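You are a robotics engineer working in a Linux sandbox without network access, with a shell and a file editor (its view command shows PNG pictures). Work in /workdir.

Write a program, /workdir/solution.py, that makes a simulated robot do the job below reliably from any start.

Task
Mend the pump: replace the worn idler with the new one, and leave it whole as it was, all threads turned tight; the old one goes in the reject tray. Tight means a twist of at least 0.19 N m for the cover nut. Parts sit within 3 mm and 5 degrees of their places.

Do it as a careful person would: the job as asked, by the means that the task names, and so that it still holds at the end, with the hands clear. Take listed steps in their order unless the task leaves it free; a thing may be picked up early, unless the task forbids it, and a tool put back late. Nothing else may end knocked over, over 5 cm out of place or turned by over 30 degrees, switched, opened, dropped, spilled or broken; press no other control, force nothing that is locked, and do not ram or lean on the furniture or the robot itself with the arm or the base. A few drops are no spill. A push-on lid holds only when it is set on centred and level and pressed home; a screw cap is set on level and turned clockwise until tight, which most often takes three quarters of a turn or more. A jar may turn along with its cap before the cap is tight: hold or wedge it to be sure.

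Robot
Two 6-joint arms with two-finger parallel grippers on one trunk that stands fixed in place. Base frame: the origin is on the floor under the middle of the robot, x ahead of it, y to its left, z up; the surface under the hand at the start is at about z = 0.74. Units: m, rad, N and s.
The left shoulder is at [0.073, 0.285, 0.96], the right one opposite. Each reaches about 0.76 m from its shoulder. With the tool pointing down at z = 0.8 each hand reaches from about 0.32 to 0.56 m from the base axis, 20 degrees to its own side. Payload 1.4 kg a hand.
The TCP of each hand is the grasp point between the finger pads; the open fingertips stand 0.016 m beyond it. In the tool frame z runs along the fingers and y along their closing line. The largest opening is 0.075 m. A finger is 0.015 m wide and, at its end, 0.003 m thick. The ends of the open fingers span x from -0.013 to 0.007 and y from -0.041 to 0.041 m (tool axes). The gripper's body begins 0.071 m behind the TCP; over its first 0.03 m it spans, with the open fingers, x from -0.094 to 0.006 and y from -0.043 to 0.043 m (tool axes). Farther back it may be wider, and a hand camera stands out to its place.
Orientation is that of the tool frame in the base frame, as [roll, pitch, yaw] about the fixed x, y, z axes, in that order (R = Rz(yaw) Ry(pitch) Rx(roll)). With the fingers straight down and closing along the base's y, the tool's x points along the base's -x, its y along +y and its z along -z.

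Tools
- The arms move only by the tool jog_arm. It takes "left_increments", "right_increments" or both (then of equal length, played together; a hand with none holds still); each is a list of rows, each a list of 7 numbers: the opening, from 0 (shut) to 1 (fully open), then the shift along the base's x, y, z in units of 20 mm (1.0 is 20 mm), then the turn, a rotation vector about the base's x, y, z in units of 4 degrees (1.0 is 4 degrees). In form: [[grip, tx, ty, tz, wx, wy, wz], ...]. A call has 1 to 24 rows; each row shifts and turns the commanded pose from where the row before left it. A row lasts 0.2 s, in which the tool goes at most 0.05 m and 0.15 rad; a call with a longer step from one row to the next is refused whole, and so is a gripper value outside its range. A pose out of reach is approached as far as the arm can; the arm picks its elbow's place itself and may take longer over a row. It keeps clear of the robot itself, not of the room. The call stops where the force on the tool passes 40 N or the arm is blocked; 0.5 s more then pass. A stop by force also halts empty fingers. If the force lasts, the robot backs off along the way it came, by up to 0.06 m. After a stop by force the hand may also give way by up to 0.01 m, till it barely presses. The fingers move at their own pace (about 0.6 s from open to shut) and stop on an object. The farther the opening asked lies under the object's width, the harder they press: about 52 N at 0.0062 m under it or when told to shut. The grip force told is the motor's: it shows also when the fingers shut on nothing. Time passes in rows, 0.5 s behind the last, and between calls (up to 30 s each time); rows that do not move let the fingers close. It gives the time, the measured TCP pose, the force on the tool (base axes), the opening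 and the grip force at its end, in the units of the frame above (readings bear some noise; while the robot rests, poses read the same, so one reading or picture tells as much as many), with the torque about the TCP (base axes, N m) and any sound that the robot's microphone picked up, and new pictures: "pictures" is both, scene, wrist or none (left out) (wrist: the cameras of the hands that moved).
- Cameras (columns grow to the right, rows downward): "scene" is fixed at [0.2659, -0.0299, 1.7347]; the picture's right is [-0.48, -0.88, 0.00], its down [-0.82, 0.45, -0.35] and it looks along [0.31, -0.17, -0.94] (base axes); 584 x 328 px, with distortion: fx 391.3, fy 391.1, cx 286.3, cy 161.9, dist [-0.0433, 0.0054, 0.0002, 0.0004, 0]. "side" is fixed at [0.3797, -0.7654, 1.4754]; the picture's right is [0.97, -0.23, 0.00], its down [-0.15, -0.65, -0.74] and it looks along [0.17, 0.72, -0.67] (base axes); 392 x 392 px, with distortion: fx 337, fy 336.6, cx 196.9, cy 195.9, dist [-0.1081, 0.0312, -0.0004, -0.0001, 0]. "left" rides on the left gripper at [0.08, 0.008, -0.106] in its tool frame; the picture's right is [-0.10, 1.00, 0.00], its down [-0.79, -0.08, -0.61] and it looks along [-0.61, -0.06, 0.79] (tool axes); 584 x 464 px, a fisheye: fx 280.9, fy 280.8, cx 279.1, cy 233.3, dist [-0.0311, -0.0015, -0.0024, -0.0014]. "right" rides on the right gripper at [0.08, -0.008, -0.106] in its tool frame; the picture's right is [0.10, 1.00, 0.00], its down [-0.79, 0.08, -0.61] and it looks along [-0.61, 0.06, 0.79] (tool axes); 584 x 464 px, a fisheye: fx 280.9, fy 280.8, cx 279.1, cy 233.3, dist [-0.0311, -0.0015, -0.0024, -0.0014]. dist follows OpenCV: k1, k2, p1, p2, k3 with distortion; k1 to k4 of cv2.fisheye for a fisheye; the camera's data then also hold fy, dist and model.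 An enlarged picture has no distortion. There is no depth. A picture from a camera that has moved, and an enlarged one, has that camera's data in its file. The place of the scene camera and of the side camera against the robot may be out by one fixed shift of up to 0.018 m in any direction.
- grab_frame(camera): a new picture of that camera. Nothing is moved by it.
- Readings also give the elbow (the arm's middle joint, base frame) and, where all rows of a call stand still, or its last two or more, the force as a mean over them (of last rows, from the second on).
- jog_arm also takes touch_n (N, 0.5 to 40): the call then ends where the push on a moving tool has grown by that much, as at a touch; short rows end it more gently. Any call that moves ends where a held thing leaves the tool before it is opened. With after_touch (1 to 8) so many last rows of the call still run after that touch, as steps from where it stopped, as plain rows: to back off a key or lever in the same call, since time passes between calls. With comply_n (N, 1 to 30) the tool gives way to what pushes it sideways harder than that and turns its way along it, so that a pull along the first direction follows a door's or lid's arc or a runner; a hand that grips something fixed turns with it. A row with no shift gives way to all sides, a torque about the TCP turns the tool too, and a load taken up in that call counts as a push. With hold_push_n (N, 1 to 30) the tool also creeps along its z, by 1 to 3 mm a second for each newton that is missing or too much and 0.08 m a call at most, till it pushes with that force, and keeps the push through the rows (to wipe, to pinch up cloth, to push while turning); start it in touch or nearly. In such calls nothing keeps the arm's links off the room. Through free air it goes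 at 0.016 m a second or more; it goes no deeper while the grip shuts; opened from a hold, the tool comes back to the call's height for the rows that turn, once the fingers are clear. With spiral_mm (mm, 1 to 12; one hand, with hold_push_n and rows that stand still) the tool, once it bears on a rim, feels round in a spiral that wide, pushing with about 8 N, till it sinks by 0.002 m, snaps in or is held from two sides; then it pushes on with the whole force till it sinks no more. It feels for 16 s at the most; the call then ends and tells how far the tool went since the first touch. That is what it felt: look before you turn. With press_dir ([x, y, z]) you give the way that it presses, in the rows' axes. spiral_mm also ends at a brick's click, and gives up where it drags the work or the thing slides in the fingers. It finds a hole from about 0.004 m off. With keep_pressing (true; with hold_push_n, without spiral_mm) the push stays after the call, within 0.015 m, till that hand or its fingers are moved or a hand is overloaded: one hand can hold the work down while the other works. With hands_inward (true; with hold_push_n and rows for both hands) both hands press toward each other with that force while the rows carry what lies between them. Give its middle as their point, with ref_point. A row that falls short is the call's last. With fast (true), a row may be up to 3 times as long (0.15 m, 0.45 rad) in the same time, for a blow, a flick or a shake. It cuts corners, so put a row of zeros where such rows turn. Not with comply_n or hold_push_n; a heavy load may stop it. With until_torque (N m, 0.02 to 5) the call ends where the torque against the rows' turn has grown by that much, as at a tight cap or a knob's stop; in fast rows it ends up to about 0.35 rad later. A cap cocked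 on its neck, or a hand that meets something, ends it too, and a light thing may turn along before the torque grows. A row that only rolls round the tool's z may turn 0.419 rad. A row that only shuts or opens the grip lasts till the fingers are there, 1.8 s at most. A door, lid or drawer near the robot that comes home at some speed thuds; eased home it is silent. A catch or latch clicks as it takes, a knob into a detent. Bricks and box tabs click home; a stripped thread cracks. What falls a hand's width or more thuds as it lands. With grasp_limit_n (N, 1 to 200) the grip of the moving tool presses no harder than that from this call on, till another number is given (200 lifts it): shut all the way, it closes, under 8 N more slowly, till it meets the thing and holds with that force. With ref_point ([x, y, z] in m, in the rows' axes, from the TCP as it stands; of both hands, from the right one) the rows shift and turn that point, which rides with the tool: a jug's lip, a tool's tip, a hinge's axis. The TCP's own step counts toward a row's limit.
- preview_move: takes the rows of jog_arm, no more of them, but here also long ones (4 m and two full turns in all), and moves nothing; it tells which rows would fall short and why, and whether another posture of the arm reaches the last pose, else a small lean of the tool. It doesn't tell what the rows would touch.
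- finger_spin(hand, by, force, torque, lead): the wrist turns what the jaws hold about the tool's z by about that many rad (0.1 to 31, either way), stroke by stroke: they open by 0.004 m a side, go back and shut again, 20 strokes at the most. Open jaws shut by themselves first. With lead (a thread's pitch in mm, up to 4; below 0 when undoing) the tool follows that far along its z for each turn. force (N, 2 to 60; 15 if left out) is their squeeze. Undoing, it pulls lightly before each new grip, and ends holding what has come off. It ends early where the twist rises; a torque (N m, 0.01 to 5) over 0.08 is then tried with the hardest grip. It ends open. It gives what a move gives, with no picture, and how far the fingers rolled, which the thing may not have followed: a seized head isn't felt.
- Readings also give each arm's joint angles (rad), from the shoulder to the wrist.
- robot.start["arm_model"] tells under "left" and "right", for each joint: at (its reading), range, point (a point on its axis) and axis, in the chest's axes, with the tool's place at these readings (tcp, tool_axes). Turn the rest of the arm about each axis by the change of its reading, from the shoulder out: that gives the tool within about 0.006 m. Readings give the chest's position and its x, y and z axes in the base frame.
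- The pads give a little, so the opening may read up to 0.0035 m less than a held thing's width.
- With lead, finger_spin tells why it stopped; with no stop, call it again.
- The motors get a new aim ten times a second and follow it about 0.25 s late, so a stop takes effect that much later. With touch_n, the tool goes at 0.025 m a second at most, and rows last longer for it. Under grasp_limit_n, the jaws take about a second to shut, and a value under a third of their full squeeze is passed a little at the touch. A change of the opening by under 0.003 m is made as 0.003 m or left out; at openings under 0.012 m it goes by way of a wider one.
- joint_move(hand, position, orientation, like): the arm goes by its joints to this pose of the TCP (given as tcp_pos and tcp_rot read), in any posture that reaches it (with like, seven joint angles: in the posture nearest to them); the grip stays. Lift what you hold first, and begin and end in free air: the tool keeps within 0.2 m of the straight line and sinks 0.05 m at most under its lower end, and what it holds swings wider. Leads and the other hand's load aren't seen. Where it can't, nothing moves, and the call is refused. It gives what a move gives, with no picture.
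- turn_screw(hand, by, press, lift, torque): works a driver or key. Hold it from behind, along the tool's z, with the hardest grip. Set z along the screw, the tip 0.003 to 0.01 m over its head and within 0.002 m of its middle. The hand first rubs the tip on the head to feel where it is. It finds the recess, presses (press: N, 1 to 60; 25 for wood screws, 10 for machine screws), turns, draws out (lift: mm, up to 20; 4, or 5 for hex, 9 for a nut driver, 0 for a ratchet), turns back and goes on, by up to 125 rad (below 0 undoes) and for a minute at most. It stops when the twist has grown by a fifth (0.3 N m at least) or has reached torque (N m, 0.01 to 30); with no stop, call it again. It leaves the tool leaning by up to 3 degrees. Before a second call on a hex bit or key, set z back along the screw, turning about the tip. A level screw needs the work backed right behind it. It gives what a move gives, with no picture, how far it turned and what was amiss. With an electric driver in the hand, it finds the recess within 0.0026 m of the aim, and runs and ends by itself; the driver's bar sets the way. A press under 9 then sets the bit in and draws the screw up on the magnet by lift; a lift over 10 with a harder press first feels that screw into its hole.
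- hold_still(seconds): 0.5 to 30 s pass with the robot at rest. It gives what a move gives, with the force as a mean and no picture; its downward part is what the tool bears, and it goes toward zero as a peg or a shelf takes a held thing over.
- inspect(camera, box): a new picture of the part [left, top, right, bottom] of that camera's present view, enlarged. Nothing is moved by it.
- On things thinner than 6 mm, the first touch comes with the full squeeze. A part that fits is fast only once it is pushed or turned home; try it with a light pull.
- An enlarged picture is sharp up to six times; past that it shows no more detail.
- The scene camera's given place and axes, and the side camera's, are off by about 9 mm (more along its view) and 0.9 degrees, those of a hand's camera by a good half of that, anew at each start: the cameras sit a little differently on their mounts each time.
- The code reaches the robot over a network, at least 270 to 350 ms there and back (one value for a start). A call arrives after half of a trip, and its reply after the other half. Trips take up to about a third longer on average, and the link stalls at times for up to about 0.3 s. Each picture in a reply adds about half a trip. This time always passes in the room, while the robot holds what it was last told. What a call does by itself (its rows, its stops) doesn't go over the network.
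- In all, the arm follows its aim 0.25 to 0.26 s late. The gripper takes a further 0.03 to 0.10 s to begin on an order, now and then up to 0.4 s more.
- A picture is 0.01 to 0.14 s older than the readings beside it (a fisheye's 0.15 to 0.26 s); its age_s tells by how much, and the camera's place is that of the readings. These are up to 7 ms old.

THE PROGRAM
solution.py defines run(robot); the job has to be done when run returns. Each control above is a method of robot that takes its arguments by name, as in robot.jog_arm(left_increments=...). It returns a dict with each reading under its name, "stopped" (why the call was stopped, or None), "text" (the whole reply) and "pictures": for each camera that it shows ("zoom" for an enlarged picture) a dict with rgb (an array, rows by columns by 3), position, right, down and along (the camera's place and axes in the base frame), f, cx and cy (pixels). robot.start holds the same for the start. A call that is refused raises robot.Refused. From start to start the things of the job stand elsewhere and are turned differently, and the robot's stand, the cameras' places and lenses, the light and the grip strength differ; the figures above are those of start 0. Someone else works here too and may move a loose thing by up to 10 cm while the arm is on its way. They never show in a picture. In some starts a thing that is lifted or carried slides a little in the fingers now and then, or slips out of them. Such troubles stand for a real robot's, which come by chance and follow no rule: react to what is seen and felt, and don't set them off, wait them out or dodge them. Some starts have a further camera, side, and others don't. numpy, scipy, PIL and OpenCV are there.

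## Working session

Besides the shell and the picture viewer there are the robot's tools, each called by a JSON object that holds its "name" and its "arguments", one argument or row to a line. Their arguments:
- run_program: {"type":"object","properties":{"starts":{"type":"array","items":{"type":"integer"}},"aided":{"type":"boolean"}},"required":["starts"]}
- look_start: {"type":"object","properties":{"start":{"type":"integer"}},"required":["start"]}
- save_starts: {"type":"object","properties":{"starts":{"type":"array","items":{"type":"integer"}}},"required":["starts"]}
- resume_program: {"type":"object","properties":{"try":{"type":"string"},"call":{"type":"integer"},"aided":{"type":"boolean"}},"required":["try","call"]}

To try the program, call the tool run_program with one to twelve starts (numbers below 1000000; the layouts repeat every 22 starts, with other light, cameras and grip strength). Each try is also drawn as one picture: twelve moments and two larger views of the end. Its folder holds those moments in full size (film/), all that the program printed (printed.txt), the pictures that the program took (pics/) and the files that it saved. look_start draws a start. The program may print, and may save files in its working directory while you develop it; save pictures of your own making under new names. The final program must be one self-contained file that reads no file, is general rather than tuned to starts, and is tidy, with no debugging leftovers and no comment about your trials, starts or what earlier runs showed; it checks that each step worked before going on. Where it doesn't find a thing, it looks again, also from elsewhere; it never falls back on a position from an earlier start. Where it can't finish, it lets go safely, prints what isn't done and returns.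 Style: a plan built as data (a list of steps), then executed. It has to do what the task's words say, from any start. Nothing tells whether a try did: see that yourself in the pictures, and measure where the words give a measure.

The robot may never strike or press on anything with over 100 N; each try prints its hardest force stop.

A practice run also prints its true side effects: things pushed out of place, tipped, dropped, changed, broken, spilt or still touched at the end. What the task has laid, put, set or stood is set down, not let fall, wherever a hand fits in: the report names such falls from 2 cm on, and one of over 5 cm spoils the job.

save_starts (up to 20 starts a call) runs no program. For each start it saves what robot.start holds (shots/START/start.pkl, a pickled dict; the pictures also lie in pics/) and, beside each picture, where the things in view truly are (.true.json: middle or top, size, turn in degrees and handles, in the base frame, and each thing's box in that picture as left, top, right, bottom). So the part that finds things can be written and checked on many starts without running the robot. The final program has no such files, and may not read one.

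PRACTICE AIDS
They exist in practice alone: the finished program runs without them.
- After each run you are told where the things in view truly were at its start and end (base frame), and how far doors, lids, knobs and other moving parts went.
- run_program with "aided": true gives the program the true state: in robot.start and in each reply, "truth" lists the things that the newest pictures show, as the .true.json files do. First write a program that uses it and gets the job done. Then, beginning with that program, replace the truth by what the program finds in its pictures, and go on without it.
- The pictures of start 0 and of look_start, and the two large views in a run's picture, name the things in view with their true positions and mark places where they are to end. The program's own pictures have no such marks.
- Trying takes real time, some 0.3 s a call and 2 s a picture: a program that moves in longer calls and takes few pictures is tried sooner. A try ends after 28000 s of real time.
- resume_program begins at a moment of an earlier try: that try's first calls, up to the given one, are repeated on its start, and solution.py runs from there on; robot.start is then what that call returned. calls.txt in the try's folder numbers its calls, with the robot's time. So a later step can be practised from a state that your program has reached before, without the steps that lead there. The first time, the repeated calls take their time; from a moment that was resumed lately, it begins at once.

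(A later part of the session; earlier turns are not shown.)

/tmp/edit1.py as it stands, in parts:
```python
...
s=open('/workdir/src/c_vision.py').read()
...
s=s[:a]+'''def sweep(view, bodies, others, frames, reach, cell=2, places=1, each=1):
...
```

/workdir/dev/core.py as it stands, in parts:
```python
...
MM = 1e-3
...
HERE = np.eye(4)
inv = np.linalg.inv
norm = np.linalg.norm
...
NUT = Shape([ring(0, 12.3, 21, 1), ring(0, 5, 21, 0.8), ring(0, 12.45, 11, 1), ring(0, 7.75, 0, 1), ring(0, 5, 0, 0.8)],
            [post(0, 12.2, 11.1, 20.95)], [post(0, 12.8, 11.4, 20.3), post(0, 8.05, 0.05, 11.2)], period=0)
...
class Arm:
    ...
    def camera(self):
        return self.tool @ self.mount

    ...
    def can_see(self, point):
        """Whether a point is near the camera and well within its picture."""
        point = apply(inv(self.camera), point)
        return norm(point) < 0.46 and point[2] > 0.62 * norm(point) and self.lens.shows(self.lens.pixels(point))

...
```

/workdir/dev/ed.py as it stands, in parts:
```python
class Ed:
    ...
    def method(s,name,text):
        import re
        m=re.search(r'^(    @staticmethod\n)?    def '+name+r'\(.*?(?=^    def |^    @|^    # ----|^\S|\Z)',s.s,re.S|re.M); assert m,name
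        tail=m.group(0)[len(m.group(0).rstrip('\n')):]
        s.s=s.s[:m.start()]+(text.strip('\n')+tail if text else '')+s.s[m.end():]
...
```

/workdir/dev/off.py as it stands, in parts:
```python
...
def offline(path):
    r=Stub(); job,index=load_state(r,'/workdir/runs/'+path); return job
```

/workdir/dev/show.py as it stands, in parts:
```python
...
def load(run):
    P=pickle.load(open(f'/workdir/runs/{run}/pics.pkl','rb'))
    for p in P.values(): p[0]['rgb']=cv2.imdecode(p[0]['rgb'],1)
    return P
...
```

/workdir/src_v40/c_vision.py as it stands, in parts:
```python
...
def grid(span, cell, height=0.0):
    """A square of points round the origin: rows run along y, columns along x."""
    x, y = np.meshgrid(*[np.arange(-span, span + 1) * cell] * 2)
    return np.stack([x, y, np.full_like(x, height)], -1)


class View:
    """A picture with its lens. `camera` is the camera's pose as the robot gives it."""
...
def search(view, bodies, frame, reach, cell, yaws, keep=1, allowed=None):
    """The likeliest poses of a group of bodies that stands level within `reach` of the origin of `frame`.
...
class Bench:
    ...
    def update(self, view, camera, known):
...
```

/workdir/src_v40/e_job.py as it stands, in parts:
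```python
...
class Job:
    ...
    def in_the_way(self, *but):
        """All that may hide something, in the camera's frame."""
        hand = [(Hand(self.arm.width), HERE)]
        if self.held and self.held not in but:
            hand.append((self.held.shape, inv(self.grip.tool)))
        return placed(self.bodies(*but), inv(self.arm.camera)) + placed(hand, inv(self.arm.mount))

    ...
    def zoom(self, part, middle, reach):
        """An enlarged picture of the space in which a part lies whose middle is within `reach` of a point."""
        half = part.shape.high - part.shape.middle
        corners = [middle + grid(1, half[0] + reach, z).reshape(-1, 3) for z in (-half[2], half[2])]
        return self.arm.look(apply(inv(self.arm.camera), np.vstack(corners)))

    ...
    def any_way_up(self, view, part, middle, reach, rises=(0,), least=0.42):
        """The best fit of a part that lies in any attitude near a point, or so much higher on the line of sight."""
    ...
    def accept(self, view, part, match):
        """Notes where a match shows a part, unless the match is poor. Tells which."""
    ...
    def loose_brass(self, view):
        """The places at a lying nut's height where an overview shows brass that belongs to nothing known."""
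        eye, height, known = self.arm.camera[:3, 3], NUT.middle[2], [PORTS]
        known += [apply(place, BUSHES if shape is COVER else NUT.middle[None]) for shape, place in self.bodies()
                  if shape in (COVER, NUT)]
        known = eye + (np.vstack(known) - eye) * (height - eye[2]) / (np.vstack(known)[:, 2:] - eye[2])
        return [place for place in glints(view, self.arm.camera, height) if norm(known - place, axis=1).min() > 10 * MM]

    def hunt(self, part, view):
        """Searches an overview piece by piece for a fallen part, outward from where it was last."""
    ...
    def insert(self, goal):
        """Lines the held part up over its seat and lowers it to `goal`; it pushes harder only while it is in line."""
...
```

```bash
cd /workdir && sed -n 420,960p src/e_job.py | head -c 29000
```

```text
                best, bound = (cost, place, grip), cost
        return best

    def grip_for(self, part, goals):
        """The usual grip that suits best both for taking a part and for bringing it to one of `goals`, or None."""
        yaws = [0, np.pi] if part.shape is COVER else YAWS
        options = [(cost, part.place, part.grip(yaw, lean)) for lean, cost in LEANS.items() if lean >= 0
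                   for yaw in yaws]
        best, bound, known = None, np.inf, {}
        while take := self.easiest(part, options, bound, known):
            cost, _, grip = take
            options = [option for option in options if option[2] is not grip]
            if bring := self.easiest(part, [(*goal, grip) for goal in goals], bound - cost, known):
                best, bound = grip, cost + bring[0]
        return best

    def any_grip(self, part):
        """The grip on a part, however it lies, with which it can be put down most nearly upright; or None."""
        best = self.easiest(part, [(cost + min(cost for cost, _ in grip.attitudes()), part.place, grip)
                                   for cost, grip in part.grips()])
        return best and best[2]

    def choose_goal(self, goals):
        """Of pairs of a cost and a pose, the pose to which the held part is best brought."""
        best = self.easiest(self.held, [(*goal, self.grip) for goal in goals])
        if best is None:
            raise Trouble(f"the {self.held.name} cannot be brought to its place")
        return best[1]

    def free_spots(self, part):
        """Bare places on the bench, the cheaper the more room they leave and the easier they are to reach."""
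        clearance = self.bench.clearance(self.bodies(part))
        outline = part.shape.hull()[::3]
        frame, shoulder = self.arm.in_base(HERE), self.arm.chain.points[0]
        spots = []
        for place in self.bench.cells[::3, ::3][clearance[::3, ::3] > 30 * MM]:
            there = apply(frame, place)
            cost = (norm(place) + 2 * norm((place - part.place[:3, 3])[:2])
                    + 15 * max(0, norm((there - shoulder)[:2]) - 0.43) + 30 * max(0, 0.32 - there[0]))
            for yaw in np.arange(8) * TURN / 8 if part.shape is COVER else [0]:
                spot = pose(rot([0, 0, yaw]), place)
                room = self.bench.lookup(clearance, apply(spot, outline)).min()
                if room > 15 * MM and cost < 2:
                    spots.append((cost + 30 * max(0, 55 * MM - room), spot))
        spots = sorted(spots, key=lambda spot: spot[0])[:80 if part.shape is COVER else 16]
        return [(cost, spot @ at(yaw=yaw)) for cost, spot in spots for yaw in ([0] if part.shape is COVER else YAWS)]

    def stands(self):
        """Poses in which to put the held part on the bench: upright, or else as nearly so as the hand can turn it.

        One that will not stand up is put crosswise to the arm, where the hand can lean farthest both ways."""
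        shape, spots = self.held.shape, self.free_spots(self.held)
        along = np.array([abs(np.cos(yaw_of(spot) - self.unrolled(spot))) for _, spot in spots])
        goals = list(spots)
        for cost, attitude in self.grip.attitudes():
            foot = np.r_[apply(attitude, shape.middle)[:2], shape.heights(attitude)[0]]
            costs = cost + 0.1 + 1.5 * along * (tilt_of(attitude) > 25 * DEG)
            goals += [(more + extra, spot @ pose(place=-foot) @ attitude) for more, (extra, spot) in zip(costs, spots)]
        return goals

    def tray_spots(self):
        """Places in the tray; the far ones are reached by setting the part down on its rim."""
        tray = self.parts["tray"].place
        out = self.heading(tray) - yaw_of(self.arm.in_base(HERE))
        spots = []
        for x, y in (0, 0), (22, 0), (-22, 0), (22, 10), (22, -10), (-22, 10), (-22, -10):
            for tilt in np.array([0, 10, 20, 30]) * DEG:
                place = apply(tray, np.array([x, y, 4 + 21 * np.sin(tilt)]) * MM)
                tipped = pose(rot(tilt * np.array([np.sin(out), -np.cos(out), 0])), place)
                spots += [(np.hypot(x, y) / 100 + 3 * tilt, tipped @ at(yaw=yaw)) for yaw in YAWS]
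        return spots

    def stroke(self, nut, leans=(10 * DEG, 15 * DEG, 20 * DEG)):
        """The lean with which the hand can turn a nut farthest, and the two ends of that turn."""
        yaws, choices = self.unrolled(nut.seat) + np.arange(-110, 111, 10) * DEG, []
        for lean in leans:
            fits = [self.strain(nut, nut.seat, nut.grip(yaw, lean)) < 1.5 for yaw in yaws]
            choices += [(min(b - a, 18) - lean / (2 * DEG) - abs(a + b - 22) / 100, lean, yaws[a], yaws[b])
                        for a in range(len(yaws)) for b in range(a + 4, min(a + 19, len(yaws))) if all(fits[a:b + 1])]
        if not choices:
            raise Trouble(f"there is no way to turn the {nut.name}")
        return max(choices)[1:]

    # ------------------------------------------------------------ moving

    def check(self, stopped=None):
        """Makes sure that a move ran through and that the hand still holds what it held.

        If the part has slipped and the fingers have caught anything else, that is lowered before they open."""
        arm = self.arm
        if self.held and arm.width < self.grip.width - 5 * MM:
            part, self.held = self.held, None
            arm.grip(0)
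            if arm.width > 3 * MM:
                arm.go(raised(arm.tool, 20 * MM - arm.tool[2, 3]), pace=0.003, touch_n=10)
            arm.grip(arm.width + 10 * MM)
            part.place, part.dropped = self.carried(), True
            raise Astray(part, "left the fingers")
        if stopped:
            raise Trouble(f"the arm was stopped: {stopped}")

    def travel(self, tool, opening=None):
        """Goes up, across and down to a pose, high enough to clear all that is known. Empty fingers open on the way."""
        arm = self.arm
        opening = arm.opening if self.held or opening is None else opening
        start, points = arm.tool, closing(max(opening, arm.width), 10 * MM)
        if self.held:
            points = np.vstack([Hand(arm.width).hull(), apply(inv(self.grip.tool), self.held.shape.hull())])
        for height in np.array([50, 62, 75, 90, 110]) * MM:
            up, over = (arm.within_reach(raised(end, max(0, height - apply(end, points)[:, 2].min())))
                        for end in (start, tool))
            path = arm.arc(up, over)
            steps = [moved(a, share * gap(a, b)) for a, b in zip([up] + path, path) for share in np.arange(8) / 8]
            swept = np.vstack([apply(raised(step, -10 * MM), points) for step in steps])
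            swept = swept[swept[:, 2] < 0.1]
            low = swept[swept[:, 2] < 75 * MM]
            if not (self.hits(swept, 12 * MM) or self.bench.lookup(self.bench.strange, low).any()):
                break
        self.check(arm.go(up, pace=0.02))
        arm.opening = opening
        self.check(arm.go(*path, raised(tool, min(over[2, 3] - tool[2, 3], 10 * MM)), tool, pace=0.02))

    def steer(self, part, aim, allowed):
        """Brings the tool to the pose that `aim` gives, looking at the part again after each move."""
        arm = self.arm
        for attempt in range(12):
            step = gap(arm.tool, aim())
            miss = norm(np.r_[step[:2], step[2] / 4, step[3:] * part.shape.high[0] * 0.7])
            if attempt and miss < allowed * (1 + max(0, attempt - 2) / 4):
                return
            if attempt > 3 and norm(step[:3]) > 7 * MM:
                break
            self.check(arm.settle(moved(arm.tool, step * (0.5 if attempt > 1 and miss < 2 * MM else 1))))
            self.locate(part)
        raise Trouble(f"the hand does not come to rest at the {part.name}")

    def shut(self, part, grip):
        """Closes the fingers on a part that is between them."""
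        arm = self.arm
        arm.grip(0, grasp_limit_n=SQUEEZE)
        if abs(arm.width - grip.width) > 3 * MM:
            arm.grip(grip.opening)
            raise Astray(part, "is not between the fingers")
        in_hand = inv(arm.tool) @ part.place
        in_hand[1, 3] -= apply(in_hand, grip.centre)[1]
        self.held, self.grip, grip.tool = part, grip, inv(in_hand)
        self.tried, part.searches = [], 0

    def let_go(self, place):
        part, self.held = self.held, None
        part.place = place
        self.arm.grip(self.grip.opening)

    def leave(self, place):
        """Lets the held part go and lifts the fingers clear of it."""
        part = self.held
        self.let_go(place)
        self.check(self.arm.go(part.clear_of(self.arm.tool), pace=0.006))

    def reach(self, part, grip):
        """Comes down over a part till the fingers are where a grip needs them."""
        arm = self.arm
        if grip is None:
            raise Astray(part, "cannot be gripped as it seems to lie")
        self.tried.append(part.place @ grip.tool)
        self.travel(raised(part.clear_of(part.place @ grip.tool), 10 * MM), grip.opening)
        self.locate(part)
        self.steer(part, lambda: part.clear_of(part.place @ grip.tool), 3 * MM)
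        self.steer(part, lambda: withdrawn(part.place @ grip.tool, 4 * MM), 1.2 * MM)
        self.check(arm.settle(withdrawn(arm.tool, (part.place @ grip.tool)[2, 3] - arm.tool[2, 3])))

    def take(self, part, grip):
        self.reach(part, grip)
        self.shut(part, grip)

    def nudge(self, part):
        """Pushes a part that lies too close to something to be gripped out into the open."""
        arm, clearance, options, steps = self.arm, self.bench.clearance(self.bodies(part)), [], {}
        for ahead in ring(0, 1, 0, 15 * DEG)[:, :3]:
            path = [moved(part.place, np.r_[ahead * way, 0.0, 0, 0]) for way in np.arange(1, 5) * 10 * MM]
            if all(self.may_lie(part, place) for place in path):
                end = path[-1][:3, 3]
                awkward = 100 * max(0, 30 * MM - self.bench.lookup(clearance, end)) + 20 * max(0, norm(end) - 0.15)
                for cost, push in part.pushes(ahead):
                    options.append((cost + awkward, part.place, push))
                    steps[push] = gap(part.place, path[-1])
        best = self.easiest(part, options)
        self.reach(part, best and best[2])
        arm.go(moved(arm.tool, steps[best[2]]), pace=0.003, touch_n=10)
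        self.check(arm.go(part.clear_of(arm.tool), pace=0.006))
        part.place = moved(part.place, steps[best[2]])
        raise Astray(part, "had to be pushed clear")

    def lift(self):
        """Draws the held part straight up, clear of the pump if it sits in it."""
        part, arm = self.held, self.arm
        top = raised(arm.tool, part.entry + 8 * MM - self.carried()[2, 3] if part.seated else 15 * MM)
        for force in 20, 30:
            stopped = arm.go(top, pace=0.004, touch_n=force)
            self.check()
            if not stopped:
                part.seated = False
                return
        raise Trouble(f"the {part.name} does not come off")

    def fetch(self, part, goals):
        """Takes up a part so that it can be brought to one of `goals`; one that lies badly is first stood elsewhere."""
        grip = self.grip_for(part, goals) if tilt_of(part.place) < DEG else None
        if grip is None:
            self.park(part)
            grip = self.grip_for(part, goals)
        self.take(part, grip)
        self.lift()

    def set_down(self, goal):
        """Lowers the held part till it bears, lets go and looks where it stays."""
        part, arm = self.held, self.arm
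        self.travel(raised(goal, 12 * MM) @ self.grip.tool)
        for _ in range(6):
            before = arm.tool[2, 3]
            touched = arm.go(raised(arm.tool, -20 * MM), pace=0.002, touch_n=6)
            self.check()
            if touched and (before - arm.tool[2, 3] < 3 * MM or self.carried()[2, 3] < goal[2, 3]):
                break
        else:
            raise Trouble(f"the {part.name} finds nothing to stand on")
        place = self.carried()
        if tilt_of(place) < 35 * DEG:
            place = pose(rot([0, 0, yaw_of(place)]), [*place[:2, 3], part.shape.heights(place)[0]])
        part.dropped = False
        self.leave(place)
        if not self.examine(part, place):
            raise Astray(part, "does not stay where it was put")

    def insert(self, goal):
        """Lines the held part up over its seat and lowers it to `goal`; it pushes harder only while it is in line."""
        part, arm = self.held, self.arm

        def over(height):
            return raised(goal, height - goal[2, 3]) @ self.grip.tool

        self.travel(over(part.entry + 15 * MM))
        self.see()
        for _ in range(4):
            self.steer(part, lambda: over(part.entry + 5 * MM), 0.6 * MM)
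            for push in (7, 12) if part.shape is NUT else (7, 12, 18, 26):
                arm.go(raised(arm.tool, goal[2, 3] - 6 * MM - self.carried()[2, 3]), pace=0.003, touch_n=push)
                self.check()
                self.see()
                miss = gap(goal, self.carried())
                in_line = norm(miss[:2]) < 1.5 * MM
                if miss[2] < 1.5 * MM and (in_line or part.shape is not NUT):
                    part.seated = True
                    return
                if not in_line:
                    break
            self.check(arm.go(raised(arm.tool, part.entry + 8 * MM - self.carried()[2, 3]), pace=0.004))
            self.see()
        raise Trouble(f"the {part.name} does not go onto its seat")

    # ------------------------------------------------------------ turning nuts

    def on_stud(self):
        """The pose of the held nut, put in line with its stud."""
        return raised(self.held.seat, self.carried()[2, 3] - self.held.seat[2, 3])

    def turn(self, nut, lean, start, end, rate=0.14, **options):
        """Swings the hand round a nut's stud from one yaw to another; a gripped nut is led along its thread."""
        lead = PITCH / TURN if self.held else 0
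        yaws = np.linspace(start, end, int(abs(end - start) / (0.96 * rate)) + 2)
        stopped = self.arm.trace([raised(nut.seat, lead * (yaw - start)) @ nut.grip(yaw, lean).tool for yaw in yaws],
                                 rate, **options)
        self.check()
        return stopped

    def regrip(self, nut, lean, start, end):
        """Lets a nut go, swings the hand back and takes the nut again. Returns its height over its seat."""
        arm, grip = self.arm, nut.grip(end, lean)
        self.let_go(self.on_stud())
        self.check(self.turn(nut, lean, start, end))
        for _ in range(4):
            height = self.gauge(nut)
            step = gap(arm.tool, nut.place @ grip.tool)
            if norm(step[:3]) > 1.2 * MM:
                self.check(arm.go(moved(arm.tool, 0.7 * step), pace=0.003))
            if norm(step[:3]) < 3 * MM:
                break
        self.shut(nut, grip)
        return height

    def twist(self):
        """The torque with which a held nut resists being turned down."""
        self.arm.play(rows_for(STILL, 0, 1) * 3)
        return self.arm.reply["right_moment"][2]

    def draw_tight(self, nut, lean):
        """Turns a snug nut on by small steps. Returns the greatest twist that it took."""
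        greatest = 0
        for yaw in yaw_of(self.arm.tool) - 0.04 * np.arange(8):
            self.check(self.turn(nut, lean, yaw, yaw - 0.04))
            greatest = max(greatest, self.twist())
            if greatest > AIMED_TWIST:
                break
        return greatest

    def comes_off(self):
        """Pulls lightly at the held nut; tells whether it left its stud."""
        for _ in range(2):
            self.arm.go(raised(self.arm.tool, 12 * MM), pace=0.003, touch_n=9)
            self.check()
            self.see()
            clear = self.carried()[2, 3] - self.held.seat[2, 3] - THREAD
            if not 0.6 * MM < clear < 3 * MM:
                break
        self.held.seated = clear < 1.5 * MM
        return not self.held.seated

    # ------------------------------------------------------------ the steps of the plan

    def make_room(self):
        """Takes the left hand out of the right one's way."""
        step = np.r_[0, 0.5 - self.arm.reply["left_tcp_pos"][1], 0, 0, 0, 0]
        if step[1] > 0:
            self.arm.note(self.robot.jog_arm(left_increments=rows_for(step, FULL_OPENING, 0.025)))
            self.check(self.arm.reply["stopped"])

    def find_pump(self):
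        arm, calibrated = self.arm, False
        bodies = [(part.shape, part.place) for part in self.landmarks()]
        for heading in HEADINGS:
            self.check(arm.go(*arm.arc(arm.tool, arm.vantage(heading))))
            calibrated = calibrated or arm.calibrate()
            if not calibrated:
                continue
            ahead = at(*arm.tool[:2, 3] / MM)
            guesses = search(arm.look_round(), bodies, inv(arm.camera) @ ahead, 0.3, 3 * MM, np.arange(72) * 5 * DEG, 3)
            for guess in guesses:
                frame = inv(arm.camera) @ ahead @ guess
                view = arm.look(apply(frame, 1.2 * BASE.points))
                hand = placed([(Hand(arm.width), HERE)], inv(arm.mount))
                match = best_of(self.seek(view, bodies, hand, frame @ at(yaw=yaw)) for yaw in (0, np.pi))
                if match.support > 0.7 and match.count > 200:
                    seen = arm.in_base(arm.camera @ match.frame)
                    arm.first_guess = pose(rot([0, 0, yaw_of(seen)]), [*seen[:2, 3], BENCH_Z])
                    arm.sighted(inv(arm.mount @ match.frame))
                    return
        raise Hopeless("the pump is nowhere to be seen")

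    def survey(self):
        """Maps the bench and finds the new idler and the tray on it."""
        wanted = [self.parts["tray"], self.parts["new idler"]]
        for count, heading in enumerate(HEADINGS):
            if count < 3 or wanted:
                view = self.overlook(self.arm.vantage(heading))
                wanted = [part for part in wanted if not self.spot(part, view)]
        for part in wanted:
            part.place = HERE
            self.find(part)

    def park(self, part):
        """Stands a part on a free place of the bench. One that has fallen over is turned up further each time."""
        for _ in range(6):
            if self.held is not part:
                grip = self.any_grip(part)
                if grip is None and not part.seated:
                    self.nudge(part)
                self.take(part, grip)
                self.lift()
            self.set_down(self.choose_goal(self.stands()))
            if tilt_of(part.place) < DEG:
                return
        raise Trouble(f"the {part.name} does not stand up")

    def unscrew(self, nut):
        """Turns a nut off its stud and stands it on the bench."""
        if nut.seated:
            lean, first, last = self.stroke(nut)
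            self.take(nut, nut.grip(first, lean))
            height = self.on_stud()[2, 3] - nut.seat[2, 3]
            for _ in range(45):
                self.check(self.turn(nut, lean, first, last))
                if height > 4 * MM and self.comes_off():
                    break
                height = self.regrip(nut, lean, last, first)
            else:
                raise Hopeless(f"the {nut.name} does not come off its stud")
        self.park(nut)

    def discard(self, part):
        """Stands a part in the reject tray."""
        tray = self.parts["tray"]

        def in_tray():
            return (abs(apply(inv(tray.place) @ part.place, part.shape.middle)[:2]) < TRAY.high[:2] - 8 * MM).all()

        if part.dropped or not in_tray():
            part.dropped = False
            self.fetch(part, self.tray_spots())
            self.travel(self.arm.within_reach(raised(self.choose_goal(self.tray_spots()), 40 * MM) @ self.grip.tool))
            self.locate(tray)
            self.set_down(self.choose_goal(self.tray_spots()))
        if not in_tray():
            raise Trouble(f"the {part.name} is not in the tray")

    def read_drive(self):
        """Finds how the driving gear is turned, by its dark key and its teeth; idler and pulley go in to match."""
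        drive, arm = self.parts["driving gear"], self.arm
        for side in self.unrolled(drive.seat) + np.array([55, -25, -100]) * DEG:
            self.travel(arm.within_reach(at(-AXLE_X, 0, 130, side) @ pointing_down(10 * DEG)))
            view = self.see()
            frames = [inv(arm.camera) @ drive.seat @ at(yaw=side + yaw * DEG) for yaw in range(-60, 61)]
            shades = [view.colours(apply(frame, KEY)).mean() for frame in frames]
            if min(shades) < 0.65 * np.median(shades):
                break
        else:
            raise Trouble("the key on the shaft is nowhere to be seen")
        teeth_seen = refine(view, [(DRIVE, HERE)], self.in_the_way(drive), frames[np.argmin(shades)],
                            drive.slack(0.3, 0.3, 0.1, 5))
        yaw = yaw_of(arm.camera @ teeth_seen.frame)
        drive.place = drive.seat @ at(yaw=yaw)
        self.parts["pulley"].seat = at(-AXLE_X, 0, PULLEY_Z, yaw)
        self.parts["new idler"].seat = at(AXLE_X, 0, FLOOR_Z, TOOTH / 2 - yaw)

    def fit(self, part):
        """Puts a part on its seat in the pump."""
        goals = [(0, part.seat @ at(yaw=yaw)) for yaw in part.turns()]
        self.fetch(part, goals)
        goal = self.choose_goal(goals)
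        self.insert(goal)
        self.leave(goal)
        if self.gauge(part) > 1.5 * MM:
            raise Trouble(f"the {part.name} is not down on its seat")

    def start_on_stud(self, nut):
        """Sets a nut on its stud and turns it till the thread holds it."""
        if nut.seated:
            return
        top = raised(nut.seat, THREAD)
        self.fetch(nut, [(0, top @ at(yaw=yaw)) for yaw in YAWS])
        for _ in range(4):
            lean, first, last = self.stroke(nut, [np.pi - tilt_of(self.grip.tool)])
            self.insert(top @ at(yaw=last - yaw_of(self.grip.tool)))
            self.check(self.arm.go(raised(self.arm.tool, -2 * MM)))
            self.check(self.turn(nut, lean, last, first))
            if not self.comes_off():
                self.leave(self.on_stud())
                self.gauge(nut)
                return
        raise Trouble(f"the {nut.name} does not take its thread")

    def tighten(self, nut):
        """Turns a nut down till it is snug on the cover, and then on by small steps till it is tight."""
        self.start_on_stud(nut)
        lean, first, last = self.stroke(nut)
        self.take(nut, nut.grip(last, lean))
        height = self.on_stud()[2, 3] - nut.seat[2, 3]
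        for _ in range(45):
            close = height < 1.3 * MM
            end, rate = (max(first + 0.3, last - 1.1), 0.05) if close else (first, 0.14)
            self.turn(nut, lean, last, end, rate, until_torque=SNUG)
            if close and (self.arm.reply["stopped"] or self.twist() > SNUG) and self.draw_tight(nut, lean) > TIGHT:
                self.leave(nut.seat)
                self.gauge(nut)
                return
            height = self.regrip(nut, lean, last + wrap(yaw_of(self.arm.tool) - last + 2) - 2, last)
        raise Hopeless(f"the {nut.name} does not get tight")

    def stand_clear(self):
        self.travel(self.arm.vantage(HEADINGS[0]), FULL_OPENING)

    # ------------------------------------------------------------ carrying the plan out

    def free_hand(self):
        """Leaves what the hand holds on the pump if it sits there, and otherwise on the bench."""
        if self.held and self.held.seated:
            self.leave(self.on_stud() if self.held.shape is NUT else self.carried())
        elif self.held:
            with suppress(Trouble):
                self.see_held()
            self.park(self.held)

    def carry_out(self, action, *names):
        """Does one step. After a setback it looks for what has gone astray, frees the hand and begins the step anew."""
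        for _ in range(16):
            try:
                for part in self.parts.values():
                    if part.lost:
                        self.find(part)
                self.free_hand()
                return action(self, *(self.parts[name] for name in names))
            except (Trouble, self.robot.Refused) as trouble:
                print(f"Setback: {trouble}.")
                if isinstance(trouble, Astray):
                    trouble.part.lost, trouble.part.seated = True, False
        raise Hopeless("the step keeps failing")

    def give_up(self):
        """Puts down what the hand holds and takes the hand away."""
        for action in self.free_hand, self.stand_clear:
            with suppress(Trouble, self.robot.Refused):
                action()


PLAN = [
    (Job.make_room,),
    (Job.find_pump,),
    (Job.survey,),
    (Job.park, "pulley"),
    (Job.unscrew, "first nut"),
    (Job.unscrew, "second nut"),
    (Job.park, "cover"),
    (Job.discard, "worn idler"),
    (Job.read_drive,),
    (Job.fit, "new idler"),
    (Job.read_drive,),
    (Job.fit, "cover"),
    (Job.start_on_stud, "first nut"),
    (Job.start_on_stud, "second nut"),
    (Job.tighten, "first nut"),
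    (Job.tighten, "second nut"),
    (Job.read_drive,),
    (Job.fit, "pulley"),
    (Job.stand_clear,),
]


def run(robot):
    job = Job(robot)
    for index, step in enumerate(PLAN):
        try:
            job.carry_out(*step)
        except Hopeless as reason:
            job.give_up()
            left = (" ".join([action.__name__.replace("_", " "), *names]) for action, *names in PLAN[index:])
            print(f"Stopped, as {reason}. Not done: {', '.join(left)}.")
            return
    print("The pump is mended.")
```

```bash
cd /workdir && sed -n '/^class Bench/,$p' src/c_vision.py; cat dev/k24.py; cat dev/k25.py; cat dev/harness.py
```

```text
class Bench:
    """A map of where the bench was last seen bare, and where something unknown stood on it."""

    CELL, SPAN = 5 * MM, 80

    def __init__(self):
        self.cells = grid(self.SPAN, self.CELL)
        self.bare = np.zeros(self.cells.shape[:2], bool)
        self.strange = self.bare.copy()

    def update(self, view, camera, known):
        points = apply(inv(camera), self.cells.reshape(-1, 3))
        pixels = view.pixels(points)
        shown = view.shows(pixels) & (norm(pixels - view.centre, axis=1) < 270)
        shown &= norm(points, axis=1) < 2 * camera[2, 3]
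        shown[shown] = unhidden(points[shown], np.zeros(3), known)
        shown = ~grown(~shown.reshape(self.bare.shape), 1)
        colour = view.from_above(inv(camera), self.SPAN, self.CELL)
        light = colour.sum(2)
        hue = colour / light[..., None]
        odd = ((norm(hue - np.median(hue[shown], 0), axis=2) > 0.022)
               | (abs(np.log(light / np.median(light[shown]))) > 0.3))
        self.bare[shown], self.strange[shown] = ~odd[shown], odd[shown]

    def lookup(self, layer, points):
        index = np.clip(np.round(points[..., :2] / self.CELL).astype(int) + self.SPAN, 0, 2 * self.SPAN)
        return layer[index[..., 1], index[..., 0]]

    def clearance(self, bodies):
        """For each cell, the distance to the nearest one that is not bare or that one of these bodies stands on."""
        free = self.bare.copy()
        for shape, place in bodies:
            free &= ~shape.holds(apply(inv(place), self.cells.reshape(-1, 3) + [0, 0, place[2, 3] + MM]),
                                 self.CELL).reshape(free.shape)
        return cv2.distanceTransform(free.astype(np.uint8), cv2.DIST_L2, 5) * self.CELL


from off import *
import show as S
cv2.setNumThreads(1)
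def setup(run,state,n):
    job=offline(f'{run}/state_{state}.pkl'); p,s=S.load(run)[n]
    job.arm.width=s['width']; job.arm.leftover=HERE; job.arm.leftover=s['tool']@inv(job.arm.tool)
    return job,View(p)
if __name__=='__main__':
  for n in map(int,sys.argv[1:]):
    job,view=setup('040_start108',424,n); part=job.parts['worn idler']; C=job.arm.camera; others=job.in_the_way(part)
    middle=np.array([-223.44,5.58,19.5])*MM if n==433 else np.array([-222.6,-32.85,19.5])*MM; sight=C[:3,3]-middle
    frames=[inv(C)@pose(place=middle)@a for a in part.tumbled()]
    M=rummage(view,IDLER,others,frames,0.07*view.focal[0]/norm(sight),part.slack(15,15,15,15))
    R=sorted([(likeness(view,IDLER,others,m.frame),i,m) for i,m in enumerate(M) if m.count],key=lambda r:-r[0])
    for l,i,m in R[:9]:
        W=C@m.frame; core=apply(m.frame,IDLER.core()); col=view.colours(core)
        print(n,i,'%.2f %.2f/%d'%(l,m.support,m.count),apply(W,IDLER.middle)*1e3,'tilt %.0f'%(tilt_of(W)/DEG),job.may_lie(part,W),job.has_colour(view,part,m.frame),np.median(col[:,:2]/col[:,1:],0))
from k24 import *
import re
ims=[]
for run,state in (('040_start108',424),('040_start106',371),('040_start103',None),('037_start79',626)):
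    log=open(f'/workdir/runs/{run}/log.txt').read()
    if state is None: state=int(re.search(r'ASTRAY new idler state (\d+)',log).group(1))
    n=int(re.search(r'see #(\d+)',log[log.index(f'state {state}\n'):]).group(1))+1
    P=S.load(run); job=offline(f'{run}/state_{state}.pkl'); s=P[n][1] or P[n-1][1]; view=View(P[n][0])
    job.arm.width=s['width']; job.arm.leftover=HERE; job.arm.leftover=s['tool']@inv(job.arm.tool)
    before=job.bench.strange.copy(); bare=job.bench.bare.copy()
    job.bench.update(view,job.arm.camera,job.in_the_way())
    top=(view.from_above(inv(job.arm.camera),240,5*MM/3)/16)**2
    m=cv2.resize(np.dstack([job.bench.strange,before,bare*0.4]).astype(np.float32)*255,(481,481),interpolation=cv2.INTER_NEAREST)
    ims.append(np.vstack([top,m]).clip(0,255).astype(np.uint8))
cv2.imwrite('m1.png',np.hstack(ims)[...,::-1])
KEY_WORDS=('Setback','FOUND','Hopeless','Trying','ASTRAY','TRUTH','FINISHED','Error','Trouble:','Astray:','Refused','draw_tight','crack','Not done','NOTE')
import io,pickle,traceback,time,os,sys,glob,functools
np.set_printoptions(precision=2,suppress=True,linewidth=220)
STOP_AFTER=99; EXPERIMENT=None
def fmt(T): return f"{T[:3,3]*1000} r{rvec(T)/DEG} tilt{tilt_of(T)/DEG:.0f}" if T[2,2]>-0.5 else f"{T[:3,3]*1000} yaw{yaw_of(T)/DEG:.1f} lean{180-tilt_of(T)/DEG:.1f}"
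def fg(g): return f"{g[:3]*1000} r{g[3:]/DEG}"
def short(r): return f"t{r.get('time_s')} F{r.get('right_force')} M{r.get('right_moment')} w{r.get('right_gripper_width')} g{r.get('right_gripper_force')} "+' | '.join(l for l in r['text'].split('\n') if not l.startswith(('time_s','left_','right_','chest','right joints allow','truth')))[:330]
class Log:
    def __init__(s,robot): s.r=robot; s.start=robot.start; s.Refused=robot.Refused; s.n=0; s.t=0; s.pics={}; s.log=[]
    def __getattr__(s,n):
        def f(**k):
            r=getattr(s.r,n)(**k); s.n+=1; s.t=r.get('time_s',s.t)
            s.log.append((s.n,n,k,{a:b for a,b in r.items() if a!='pictures'}))
            if n in('inspect','grab_frame'):
                p=dict(list(r['pictures'].values())[0]); p['rgb']=cv2.imencode('.jpg',p['rgb'],[cv2.IMWRITE_JPEG_QUALITY,93])[1]; s.pics[s.n]=[p,None]
            else:
                o={a:b for a,b in k.items() if 'increments' not in a}
                if o or r['stopped'] or 'heard' in r['text'] or 'sound' in r['text']: say(f"#{s.n} {o} {short(r)}")
            return r
        return f
DEPTH=[0]
def say(*a): print('  '*DEPTH[0]+' '.join(map(str,a)))
def snapshot(job): return dict(parts={n:(p.place if p in job.standing() else None,p.seated) for n,p in job.parts.items()},held=job.held and job.held.name,in_hand=job.grip and inv(job.grip.tool),tool=job.arm.tool,mount=job.arm.mount,width=job.arm.width)
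def show(v):
    if isinstance(v,Part): return v.name
    if isinstance(v,Grip): return f'grip w{v.width*1e3:.0f} o{v.opening*1e3:.0f} {fmt(v.tool)}'
    if isinstance(v,Match): return f'{v.support:.2f}/{v.count}'
    if isinstance(v,np.ndarray) and v.shape==(3,): return str(v*1000)
    if isinstance(v,np.ndarray) and v.shape==(4,4): return fmt(v)
    if isinstance(v,(float,np.floating)): return f'{v:.4f}'
    if isinstance(v,tuple): return '('+','.join(map(show,v))+')'
    if isinstance(v,(list,View)) or callable(v): return '.'
    return str(v)
def traced(name,enter=True):
    f=getattr(Job,name)
    @functools.wraps(f)
    def g(job,*a,**k):
        head=f"{name}({', '.join(map(show,a))})"
        if enter: say(f"> {head} #{job.robot.n} t{job.robot.t}"); DEPTH[0]+=1
        if name not in('see_held','any_way_up'): MATCHES.clear()
        before=job.arm.tool
        try: r=f(job,*a,**k)
        finally:
            if enter: DEPTH[0]-=1
            if job.robot.n in job.robot.pics: job.robot.pics[job.robot.n][1]=snapshot(job)
        if name=='see': say(f"see #{job.robot.n} {' '.join(MATCHES)} jump {fg(gap(before,job.arm.tool))}"+(f" carried {fmt(job.carried())} hand {inv(job.grip.tool)[:3,3]*1000}" if job.held else f" tool {fmt(job.arm.tool)}"))
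        elif name=='examine': say(f"examine #{job.robot.n} {a[0].name} {r} {' '.join(MATCHES)} guess {a[1][:3,3]*1000} -> {fmt(a[0].place) if r else ''}")
        elif name=='see_held': pass
        elif name=='any_way_up': say(f'any_way_up #{job.robot.n} {a[2]*1000} {show(r)} like {likeness(a[0],a[1].shape,job.in_the_way(a[1]),r.frame) if r.count else 0:.2f}',fmt(job.arm.camera@r.frame) if r.count else '')
        elif r is not None or not enter: say(f"= {head} -> {show(r)}")
        return r
    setattr(Job,name,g)
MATCHES=[]
_follow=follow
def follow(*a,**k):
    m=_follow(*a,**k); MATCHES.append(f'{m.support:.2f}/{m.count}'); return m
for n in 'take nudge lift set_down insert regrip comes_off overlook find steer hunt park fetch'.split(): traced(n)
for n in 'see see_held any_way_up examine gauge grip_for any_grip choose_goal stroke twist draw_tight'.split(): traced(n,False)
def save_state(job,index):
    a=job.arm
    st=dict(index=index,n=job.robot.n,arm={k:v for k,v in a.__dict__.items() if k not in('robot','chain','lens','reply')},chain=a.chain.__dict__,lens={**a.lens.__dict__,'blurred':{}},bench=(job.bench.bare,job.bench.strange),
            parts={n:(p.place,p.seated,p.seat,p.lost,p.dropped) for n,p in job.parts.items()},held=job.held and job.held.name,grip=job.grip and job.grip.__dict__)
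    pickle.dump(st,open(f'state_{job.robot.n}.pkl','wb'))
def load_state(robot,path):
    st=pickle.load(open(path,'rb')); now=robot.start
    robot.start=pickle.load(open('/workdir/shots/0/start.pkl','rb')); job=Job(robot); robot.start=now
    job.arm.told_mount=pose(Rotation.from_euler('xyz',[-37.77,0,84.45],degrees=True).as_matrix(),[0.0788,-0.0082,-0.1052]); job.arm.__dict__.update(st['arm']); job.arm.chain.__dict__.update(st['chain']); job.arm.lens.__dict__.update(st['lens']); job.bench.bare,job.bench.strange=st['bench']
    for n,v in st['parts'].items():
        p=job.parts[n]; p.place,p.seated,p.seat=v[:3]
        if len(v)>3: p.lost,p.dropped=v[3:]
    job.held=st['held'] and job.parts[st['held']]; robot.n=st['n']; index=st['index']
    if 'grip' in st:
        if st['grip']: job.grip=Grip(HERE,(0,0,0)); job.grip.__dict__.update(st['grip'])
    else:
        index={5:4,6:5,7:5}.get(index,index-2*(index>7))
        if job.held: job.grip=Grip(inv(st['in_hand']),job.held.holds[0]); job.held.place=job.carried()
    if LOST: p=job.parts[LOST]; p.lost,p.seated=True,False
    return job,index
LOST=None
RESUME=None; INDEX=[0]
_find=Job.find
def find(job,part,*a):
    save_state(job,INDEX[0]); say('ASTRAY',part.name,'state',job.robot.n)
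    try: _find(job,part,*a); say('FOUND',job.robot.n,fmt(part.place),'base',apply(job.arm.in_base(part.place),part.shape.middle)*1000)
    finally: say('TRUTH',[(t['name'],t['centre'],t.get('tilt')) for r in job.robot.log[-6:] for t in r[3].get('truth',[]) if part.name.split()[-1] in t['name']][-2:])
Job.find=find
def run(robot):
    REAL=sys.stdout; sys.stdout=BUF=io.StringIO()
    robot=Log(robot); t0=time.process_time()
    job,first=load_state(robot,'/workdir/runs/'+RESUME) if RESUME else (Job(robot),0)
    try:
        if EXPERIMENT: EXPERIMENT(job)
        else:
            for index,step in list(enumerate(PLAN))[first:STOP_AFTER]:
                say(f'===== {index} {step[0].__name__} {step[1:]} #{robot.n} t{robot.t} cpu{time.process_time()-t0:.0f}')
                INDEX[0]=index; job.carry_out(*step); save_state(job,index+1)
                if step[0].__name__=='read_drive': say('drive',fmt(job.parts['driving gear'].place))
                if index in(1,2,3): say('errors',job.arm.errors[:6]/DEG,job.arm.errors[6:]*1000,'pump',fmt(job.arm.pump()),'mount',fg(gap(job.arm.told_mount,job.arm.mount)))
            say(f'FINISHED #{robot.n} t{robot.t} cpu{time.process_time()-t0:.0f}')
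    except Exception: traceback.print_exc(file=sys.stdout)
    out=sys.stdout=REAL; open('log.txt','w').write(BUF.getvalue()); print('\n'.join(l.strip()[:200] for l in BUF.getvalue().split('\n') if any(w in l for w in KEY_WORDS)))
    pickle.dump(robot.pics,open('pics.pkl','wb')); pickle.dump(robot.log,open('log.pkl','wb'))
```

```bash
cd /workdir/dev && cat > /tmp/ed1.py <<'EOF'
import sys; sys.path.insert(0,'/workdir/dev')
from ed import *
with Ed('c_vision.py') as e:
    e('''        self.strange = self.bare.copy()
''','''        self.strange, self.once_bare = self.bare.copy(), self.bare.copy()
''')
    e('''        self.bare[shown], self.strange[shown] = ~odd[shown], odd[shown]
''','''        self.bare[shown], self.strange[shown] = ~odd[shown], odd[shown]
        self.once_bare |= self.bare

    def newcomers(self, eye, height):
        """The places at a height where something unknown hides from the eye a patch that was once seen bare."""
        patches = cv2.blur((self.strange & self.once_bare).astype(np.float32), (5, 5)) > 0.6
        middles = cv2.connectedComponentsWithStats(patches.astype(np.uint8))[3][1:]
        return [eye + (np.r_[(middle - self.SPAN) * self.CELL, 0] - eye) * (1 - height / eye[2]) for middle in middles]
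''')
with Ed('e_job.py') as e:
    e.method('hunt','''    def hunt(self, part, view):
        """Searches an overview for a fallen part, outward from where it was last: first where it shows something
        new, then piece by piece."""
        last = np.r_[part.place[:2, 3], part.shape.middle[2]]
        if part.shape is NUT:
            spaces = [(14 * MM, place) for place in self.loose_brass(view)]
        else:
            spaces = [(25 * MM, place) for place in self.bench.newcomers(self.arm.camera[:3, 3], last[2])]
            spaces += [(70 * MM, last + offset) for offset in grid(2, 0.12).reshape(-1, 3)]
        for reach, place in sorted(spaces, key=lambda space: (space[0], norm(space[1] - last))):
            if self.arm.can_see(place):
                view = self.zoom(part, place, reach)
                rises = np.array([0, 28, 56, 84] if norm(place) < 0.17 else [0]) * MM
                match = self.any_way_up(view, part, place, reach, rises, 0.42 + norm(place - last) / 3)
                if self.accept(view, part, match):
                    return True
        return False
''')
EOF
python3 /tmp/ed1.py; cd /workdir; sed -i 's/job.bench.bare,job.bench.strange=st\[.bench.\]$/job.bench.bare,job.bench.strange=st["bench"]; job.bench.once_bare=job.bench.bare.copy()/' dev/harness.py; grep -c once_bare dev/harness.py; cat dev/off.py; cat dev/build.py; python3 dev/build.py; cd dev; cat > k26.py <<'EOF'
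from k24 import *
import re,glob
for run in sorted(glob.glob('/workdir/runs/040_*')+glob.glob('/workdir/runs/037_*')):
  run=run.split('/')[-1]
  log=open(f'/workdir/runs/{run}/log.txt').read(); P=None
  for m in re.finditer(r'ASTRAY (new idler|worn idler|pulley|cover) state (\d+)',log):
    state=int(m.group(2)); rest=log[m.end():]
    try:
        n=int(re.search(r'see #(\d+)',rest).group(1))+1
        P=P or S.load(run); job=offline(f'{run}/state_{state}.pkl'); s=P[n][1] or P[n-1][1]; view=View(P[n][0])
    except Exception as e: print(run,state,'skip',e); continue
    job.arm.width=s['width']; job.arm.leftover=HERE; job.arm.leftover=s['tool']@inv(job.arm.tool)
    job.bench.update(view,job.arm.camera,job.in_the_way()); part=job.parts[m.group(1)]
    N=sorted(job.bench.newcomers(job.arm.camera[:3,3],part.shape.middle[2]),key=lambda p:norm(p[:2]-part.place[:2,3]))
    f=re.search(r'FOUND \d+ (\[.*?\]).*tilt(\d+)',rest)
    print(run,state,m.group(1),f and f.groups(),[list((p[:2]*1e3).round().astype(int)) for p in N][:5],len(N))
EOF
python3 k26.py 2>&1 | sed 's/np.int64(\(-\?[0-9]*\))/\1/g'
```

```text
1
import sys,pickle,time; sys.path.insert(0,'/workdir/dev')
exec(open('/workdir/dev/core.py').read())
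exec(open('/workdir/dev/harness.py').read())
class Stub:
    start=None; n=0; t=0; pics={}; log=[]
    class Refused(Exception): pass
def offline(path):
    r=Stub(); job,index=load_state(r,'/workdir/runs/'+path); return job
import sys,glob
src=''.join(open(f).read() for f in sorted(glob.glob('/workdir/src/*.py')))
open('/workdir/dev/core.py','w').write(src)
if len(sys.argv)>1:
    src+='\n'+open('/workdir/dev/harness.py').read()+'\n'+''.join(open('/workdir/dev/'+a).read() if a.endswith('.py') else a+'\n' for a in sys.argv[1:])
open('/workdir/solution.py','w').write(src.rstrip()+'\n')
037_start68 363 new idler ('[-99.59 -96.04   0.19]', '0') [[-98, -97], [262, 190], [343, 152]] 3
037_start70 38 pulley ('[-18.     0.    82.91]', '0') [[-54, 85], [251, 208], [354, 166]] 3
037_start70 413 new idler ('[165.31 -37.77   0.2 ]', '0') [[167, -42]] 1
037_start73 352 worn idler ('[20.5  -4.75 31.61]', '0') [[238, 195], [345, 155]] 2
037_start73 400 new idler ('[20.38 -7.82 44.33]', '14') [] 0
037_start74 40 pulley ('[  -6.14 -185.34    0.38]', '0') [[-7, -186], [267, 203], [174, 325]] 3
037_start74 362 skip 371
037_start74 402 worn idler ('[  59.75 -107.78   14.83]', '87') [[268, 194]] 1
037_start74 520 new idler ('[185.95 -77.92   0.42]', '0') [[183, -74], [232, 139], [187, 163], [193, 198], [331, 165]] 5
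037_start74 543 new idler ('[186.78 -70.68  -0.68]', '0') [] 0
037_start76 407 new idler ('[17.66 -3.77 38.83]', '15') [[243, 197]] 1
037_start77 383 worn idler ('[-125.59   14.58   21.43]', '90') [[-127, 14]] 1
037_start77 624 cover ('[-132.95  -70.75   11.34]', '11') [[-139, -63]] 1
037_start78 341 cover ('[ 0.    0.   41.25]', '0') [[357, 147]] 1
037_start79 395 cover ('[158.02 -41.32  19.55]', '15') [[159, -35], [248, 157], [187, 173], [194, 230]] 4
037_start79 442 worn idler ('[19.93  0.49 66.72]', '97') [] 0
037_start79 454 worn idler ('[ 2.04  0.46 50.92]', '87') [[-234, 159]] 1
037_start79 592 new idler ('[20.43 -3.08 52.69]', '97') [] 0
037_start79 626 new idler None [[115, -119]] 1
040_start100 787 pulley ('[  -7.42 -149.34    0.46]', '0') [[-7, -149], [360, 149]] 2
040_start101 370 cover ('[ 0.    0.   41.42]', '0') [[356, 164]] 1
040_start101 1011 pulley ('[  93.78 -119.75    1.93]', '0') [[96, -119]] 1
040_start103 35 pulley ('[-18.     0.    82.67]', '0') [[-45, 84], [254, 209], [363, 216]] 3
040_start103 420 new idler ('[  16.34 -200.46   22.59]', '91') [[12, -214]] 1
040_start103 520 new idler ('[-127.84  -82.82   17.17]', '119') [[-109, -88]] 1
040_start103 657 cover ('[181.32 -98.17   0.69]', '0') [[182, -98], [244, 147]] 2
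040_start104 35 pulley ('[ -84.89 -122.1     0.6 ]', '0') [[-86, -122]] 1
040_start104 387 cover ('[ 0.    0.   41.26]', '0') [] 0
040_start104 427 worn idler ('[19.41 -3.6  31.29]', '0') [] 0
040_start104 518 cover ('[229.18 -39.94   0.72]', '0') [[229, -39], [185, 173], [191, 222]] 3
040_start106 327 worn idler ('[-279.09   44.76   11.23]', '0') [] 0
040_start106 371 new idler ('[ 135.16 -145.7    20.68]', '95') [[131, -157], [243, 196], [346, 150]] 3
040_start106 395 new idler ('[ 138.05 -148.4    23.08]', '95') [[134, -172]] 1
040_start106 454 new idler ('[ 135.49 -150.28   11.38]', '86') [[114, -159]] 1
040_start106 506 new idler ('[ 137.33 -150.59   16.65]', '88') [[142, -153], [253, 192]] 2
040_start106 635 cover ('[221.06 -93.19   0.85]', '0') [[222, -95]] 1
040_start108 424 worn idler None [[-171, 39]] 1
040_start108 436 worn idler None [[-230, 161]] 1
040_start108 570 worn idler None [] 0
040_start108 703 worn idler None [] 0
040_start108 836 worn idler None [] 0
040_start108 941 worn idler None [[185, 181]] 1
040_start108 961 worn idler None [[-218, 151]] 1
040_start108 1094 worn idler None [] 0
040_start110 35 pulley ('[ -17.78 -152.45   -0.52]', '0') [[-18, -153], [268, 204]] 2
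040_start111 336 cover ('[ 0.    0.   41.44]', '0') [[241, 206], [351, 165]] 2
040_start111 400 new idler ('[-18.     0.    83.17]', '0') [[119, -60]] 1
040_start111 885 pulley ('[-18.     0.    83.17]', '0') [[-63, 88], [279, 205], [365, 155]] 3
040_start127 32 pulley ('[-18.     0.    83.01]', '0') [[-38, 84], [270, 206], [360, 144]] 3
040_start127 393 cover ('[117.56 -11.63   6.32]', '4') [[120, -14], [250, 144], [200, 232]] 3
040_start127 409 cover ('[119.01 -43.07   1.88]', '0') [[135, -89]] 1
040_start127 430 cover ('[115.74 -43.97   3.93]', '8') [[287, 129]] 1
040_start127 492 new idler ('[   5.92 -113.96   -0.67]', '0') [[260, 191]] 1
040_start129 353 worn idler ('[-234.     -5.5     9.89]', '0') [] 0
040_start129 845 pulley ('[-131.8  -110.03    0.77]', '0') [[-132, -110]] 1
040_start131 350 cover ('[122.02 -44.44   0.06]', '0') [[121, -48], [185, 5]] 2
040_start131 370 cover ('[122.23 -44.54  -1.45]', '0') [[-255, 275]] 1
040_start131 386 cover ('[134.61 -39.07  -0.49]', '0') [[160, -54], [352, 107], [233, 311]] 3
040_start131 447 new idler ('[ 29.7  132.46   3.25]', '0') [[31, 132], [272, 190]] 2
```

```bash
cd /workdir && python3 dev/build.py STOP_AFTER=8 "RESUME='040_start108/state_424.pkl'" && tail -3 solution.py
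```

```text
STOP_AFTER=8
RESUME='040_start108/state_424.pkl'
```

{"name": "resume_program", "arguments": {
  "try": "runs/040_start108",
  "call": 424,
  "aided": true
}}

```text
start 108: the program ran to its end; ended at 1594 s after 175 calls; force stops 0; side effects: none; picture: runs/041_start108/film.png
truly, at the start (base frame, m): idler middle [0.605, -0.212, 0.76], turned 38.0 degrees; pump cover middle [0.52, -0.15, 0.792], turned -90.0 degrees; pump pulley middle [0.52, -0.132, 0.83], turned -90.0 degrees; cover nut middle [0.52, -0.092, 0.806], turned -90.0 degrees; cover nut middle [0.52, -0.208, 0.806], turned -90.0 degrees; worn idler middle [0.521, -0.169, 0.784], turned 75.0 degrees; pump scrap top [0.545, 0.12, 0.744], turned -87.0 degrees; reject tray middle [0.545, 0.12, 0.754], turned -87.0 degrees; safety goggles middle [0.675, -0.41, 0.777], turned -102.0 degrees
truly, at the end (base frame, m): driving gear middle [0.52, -0.132, 0.801], turned -90.0 degrees; idler middle [0.605, -0.212, 0.76], turned 38.0 degrees; pump cover middle [0.387, -0.346, 0.75], turned 136.0 degrees; pump pulley middle [0.375, -0.141, 0.748], turned -76.0 degrees; cover nut middle [0.388, -0.036, 0.75], turned -43.0 degrees; cover nut middle [0.48, -0.299, 0.75], turned -21.0 degrees; worn idler middle [0.538, 0.123, 0.764], turned 139.0 degrees; pump scrap top [0.545, 0.12, 0.744], turned -87.0 degrees; reject tray middle [0.545, 0.12, 0.754], turned -87.0 degrees; rubber mallet middle [0.705, 0.18, 0.769], turned -86.0 degrees; penetrating oil can middle [0.845, 0.36, 0.821], turned -90.0 degrees; lid middle [0.845, 0.36, 0.893], turned -90.0 degrees; leaflet middle [0.891, -0.156, 0.873], turned -91.0 degrees
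ASTRAY worn idler state 424
FOUND 433 [-175.08   42.52   23.35] r[ 81.33 -71.29  94.67] tilt91 base [546.84  17.87 758.87]
TRUTH [('idler', [0.605, -0.212, 0.76], 0), ('worn idler', [0.545, 0.018, 0.761], 90)]
Setback: the worn idler is not where it was.
ASTRAY worn idler state 444
FOUND 558 [-175.62   44.87   22.4 ] r[ 89.35 -65.91 101.88] tilt91 base [552.2   12.55 760.43]
TRUTH [('idler', [0.605, -0.212, 0.76], 0), ('worn idler', [0.549, 0.017, 0.761], 90)]
FINISHED #599 t1593.1 cpu540
```

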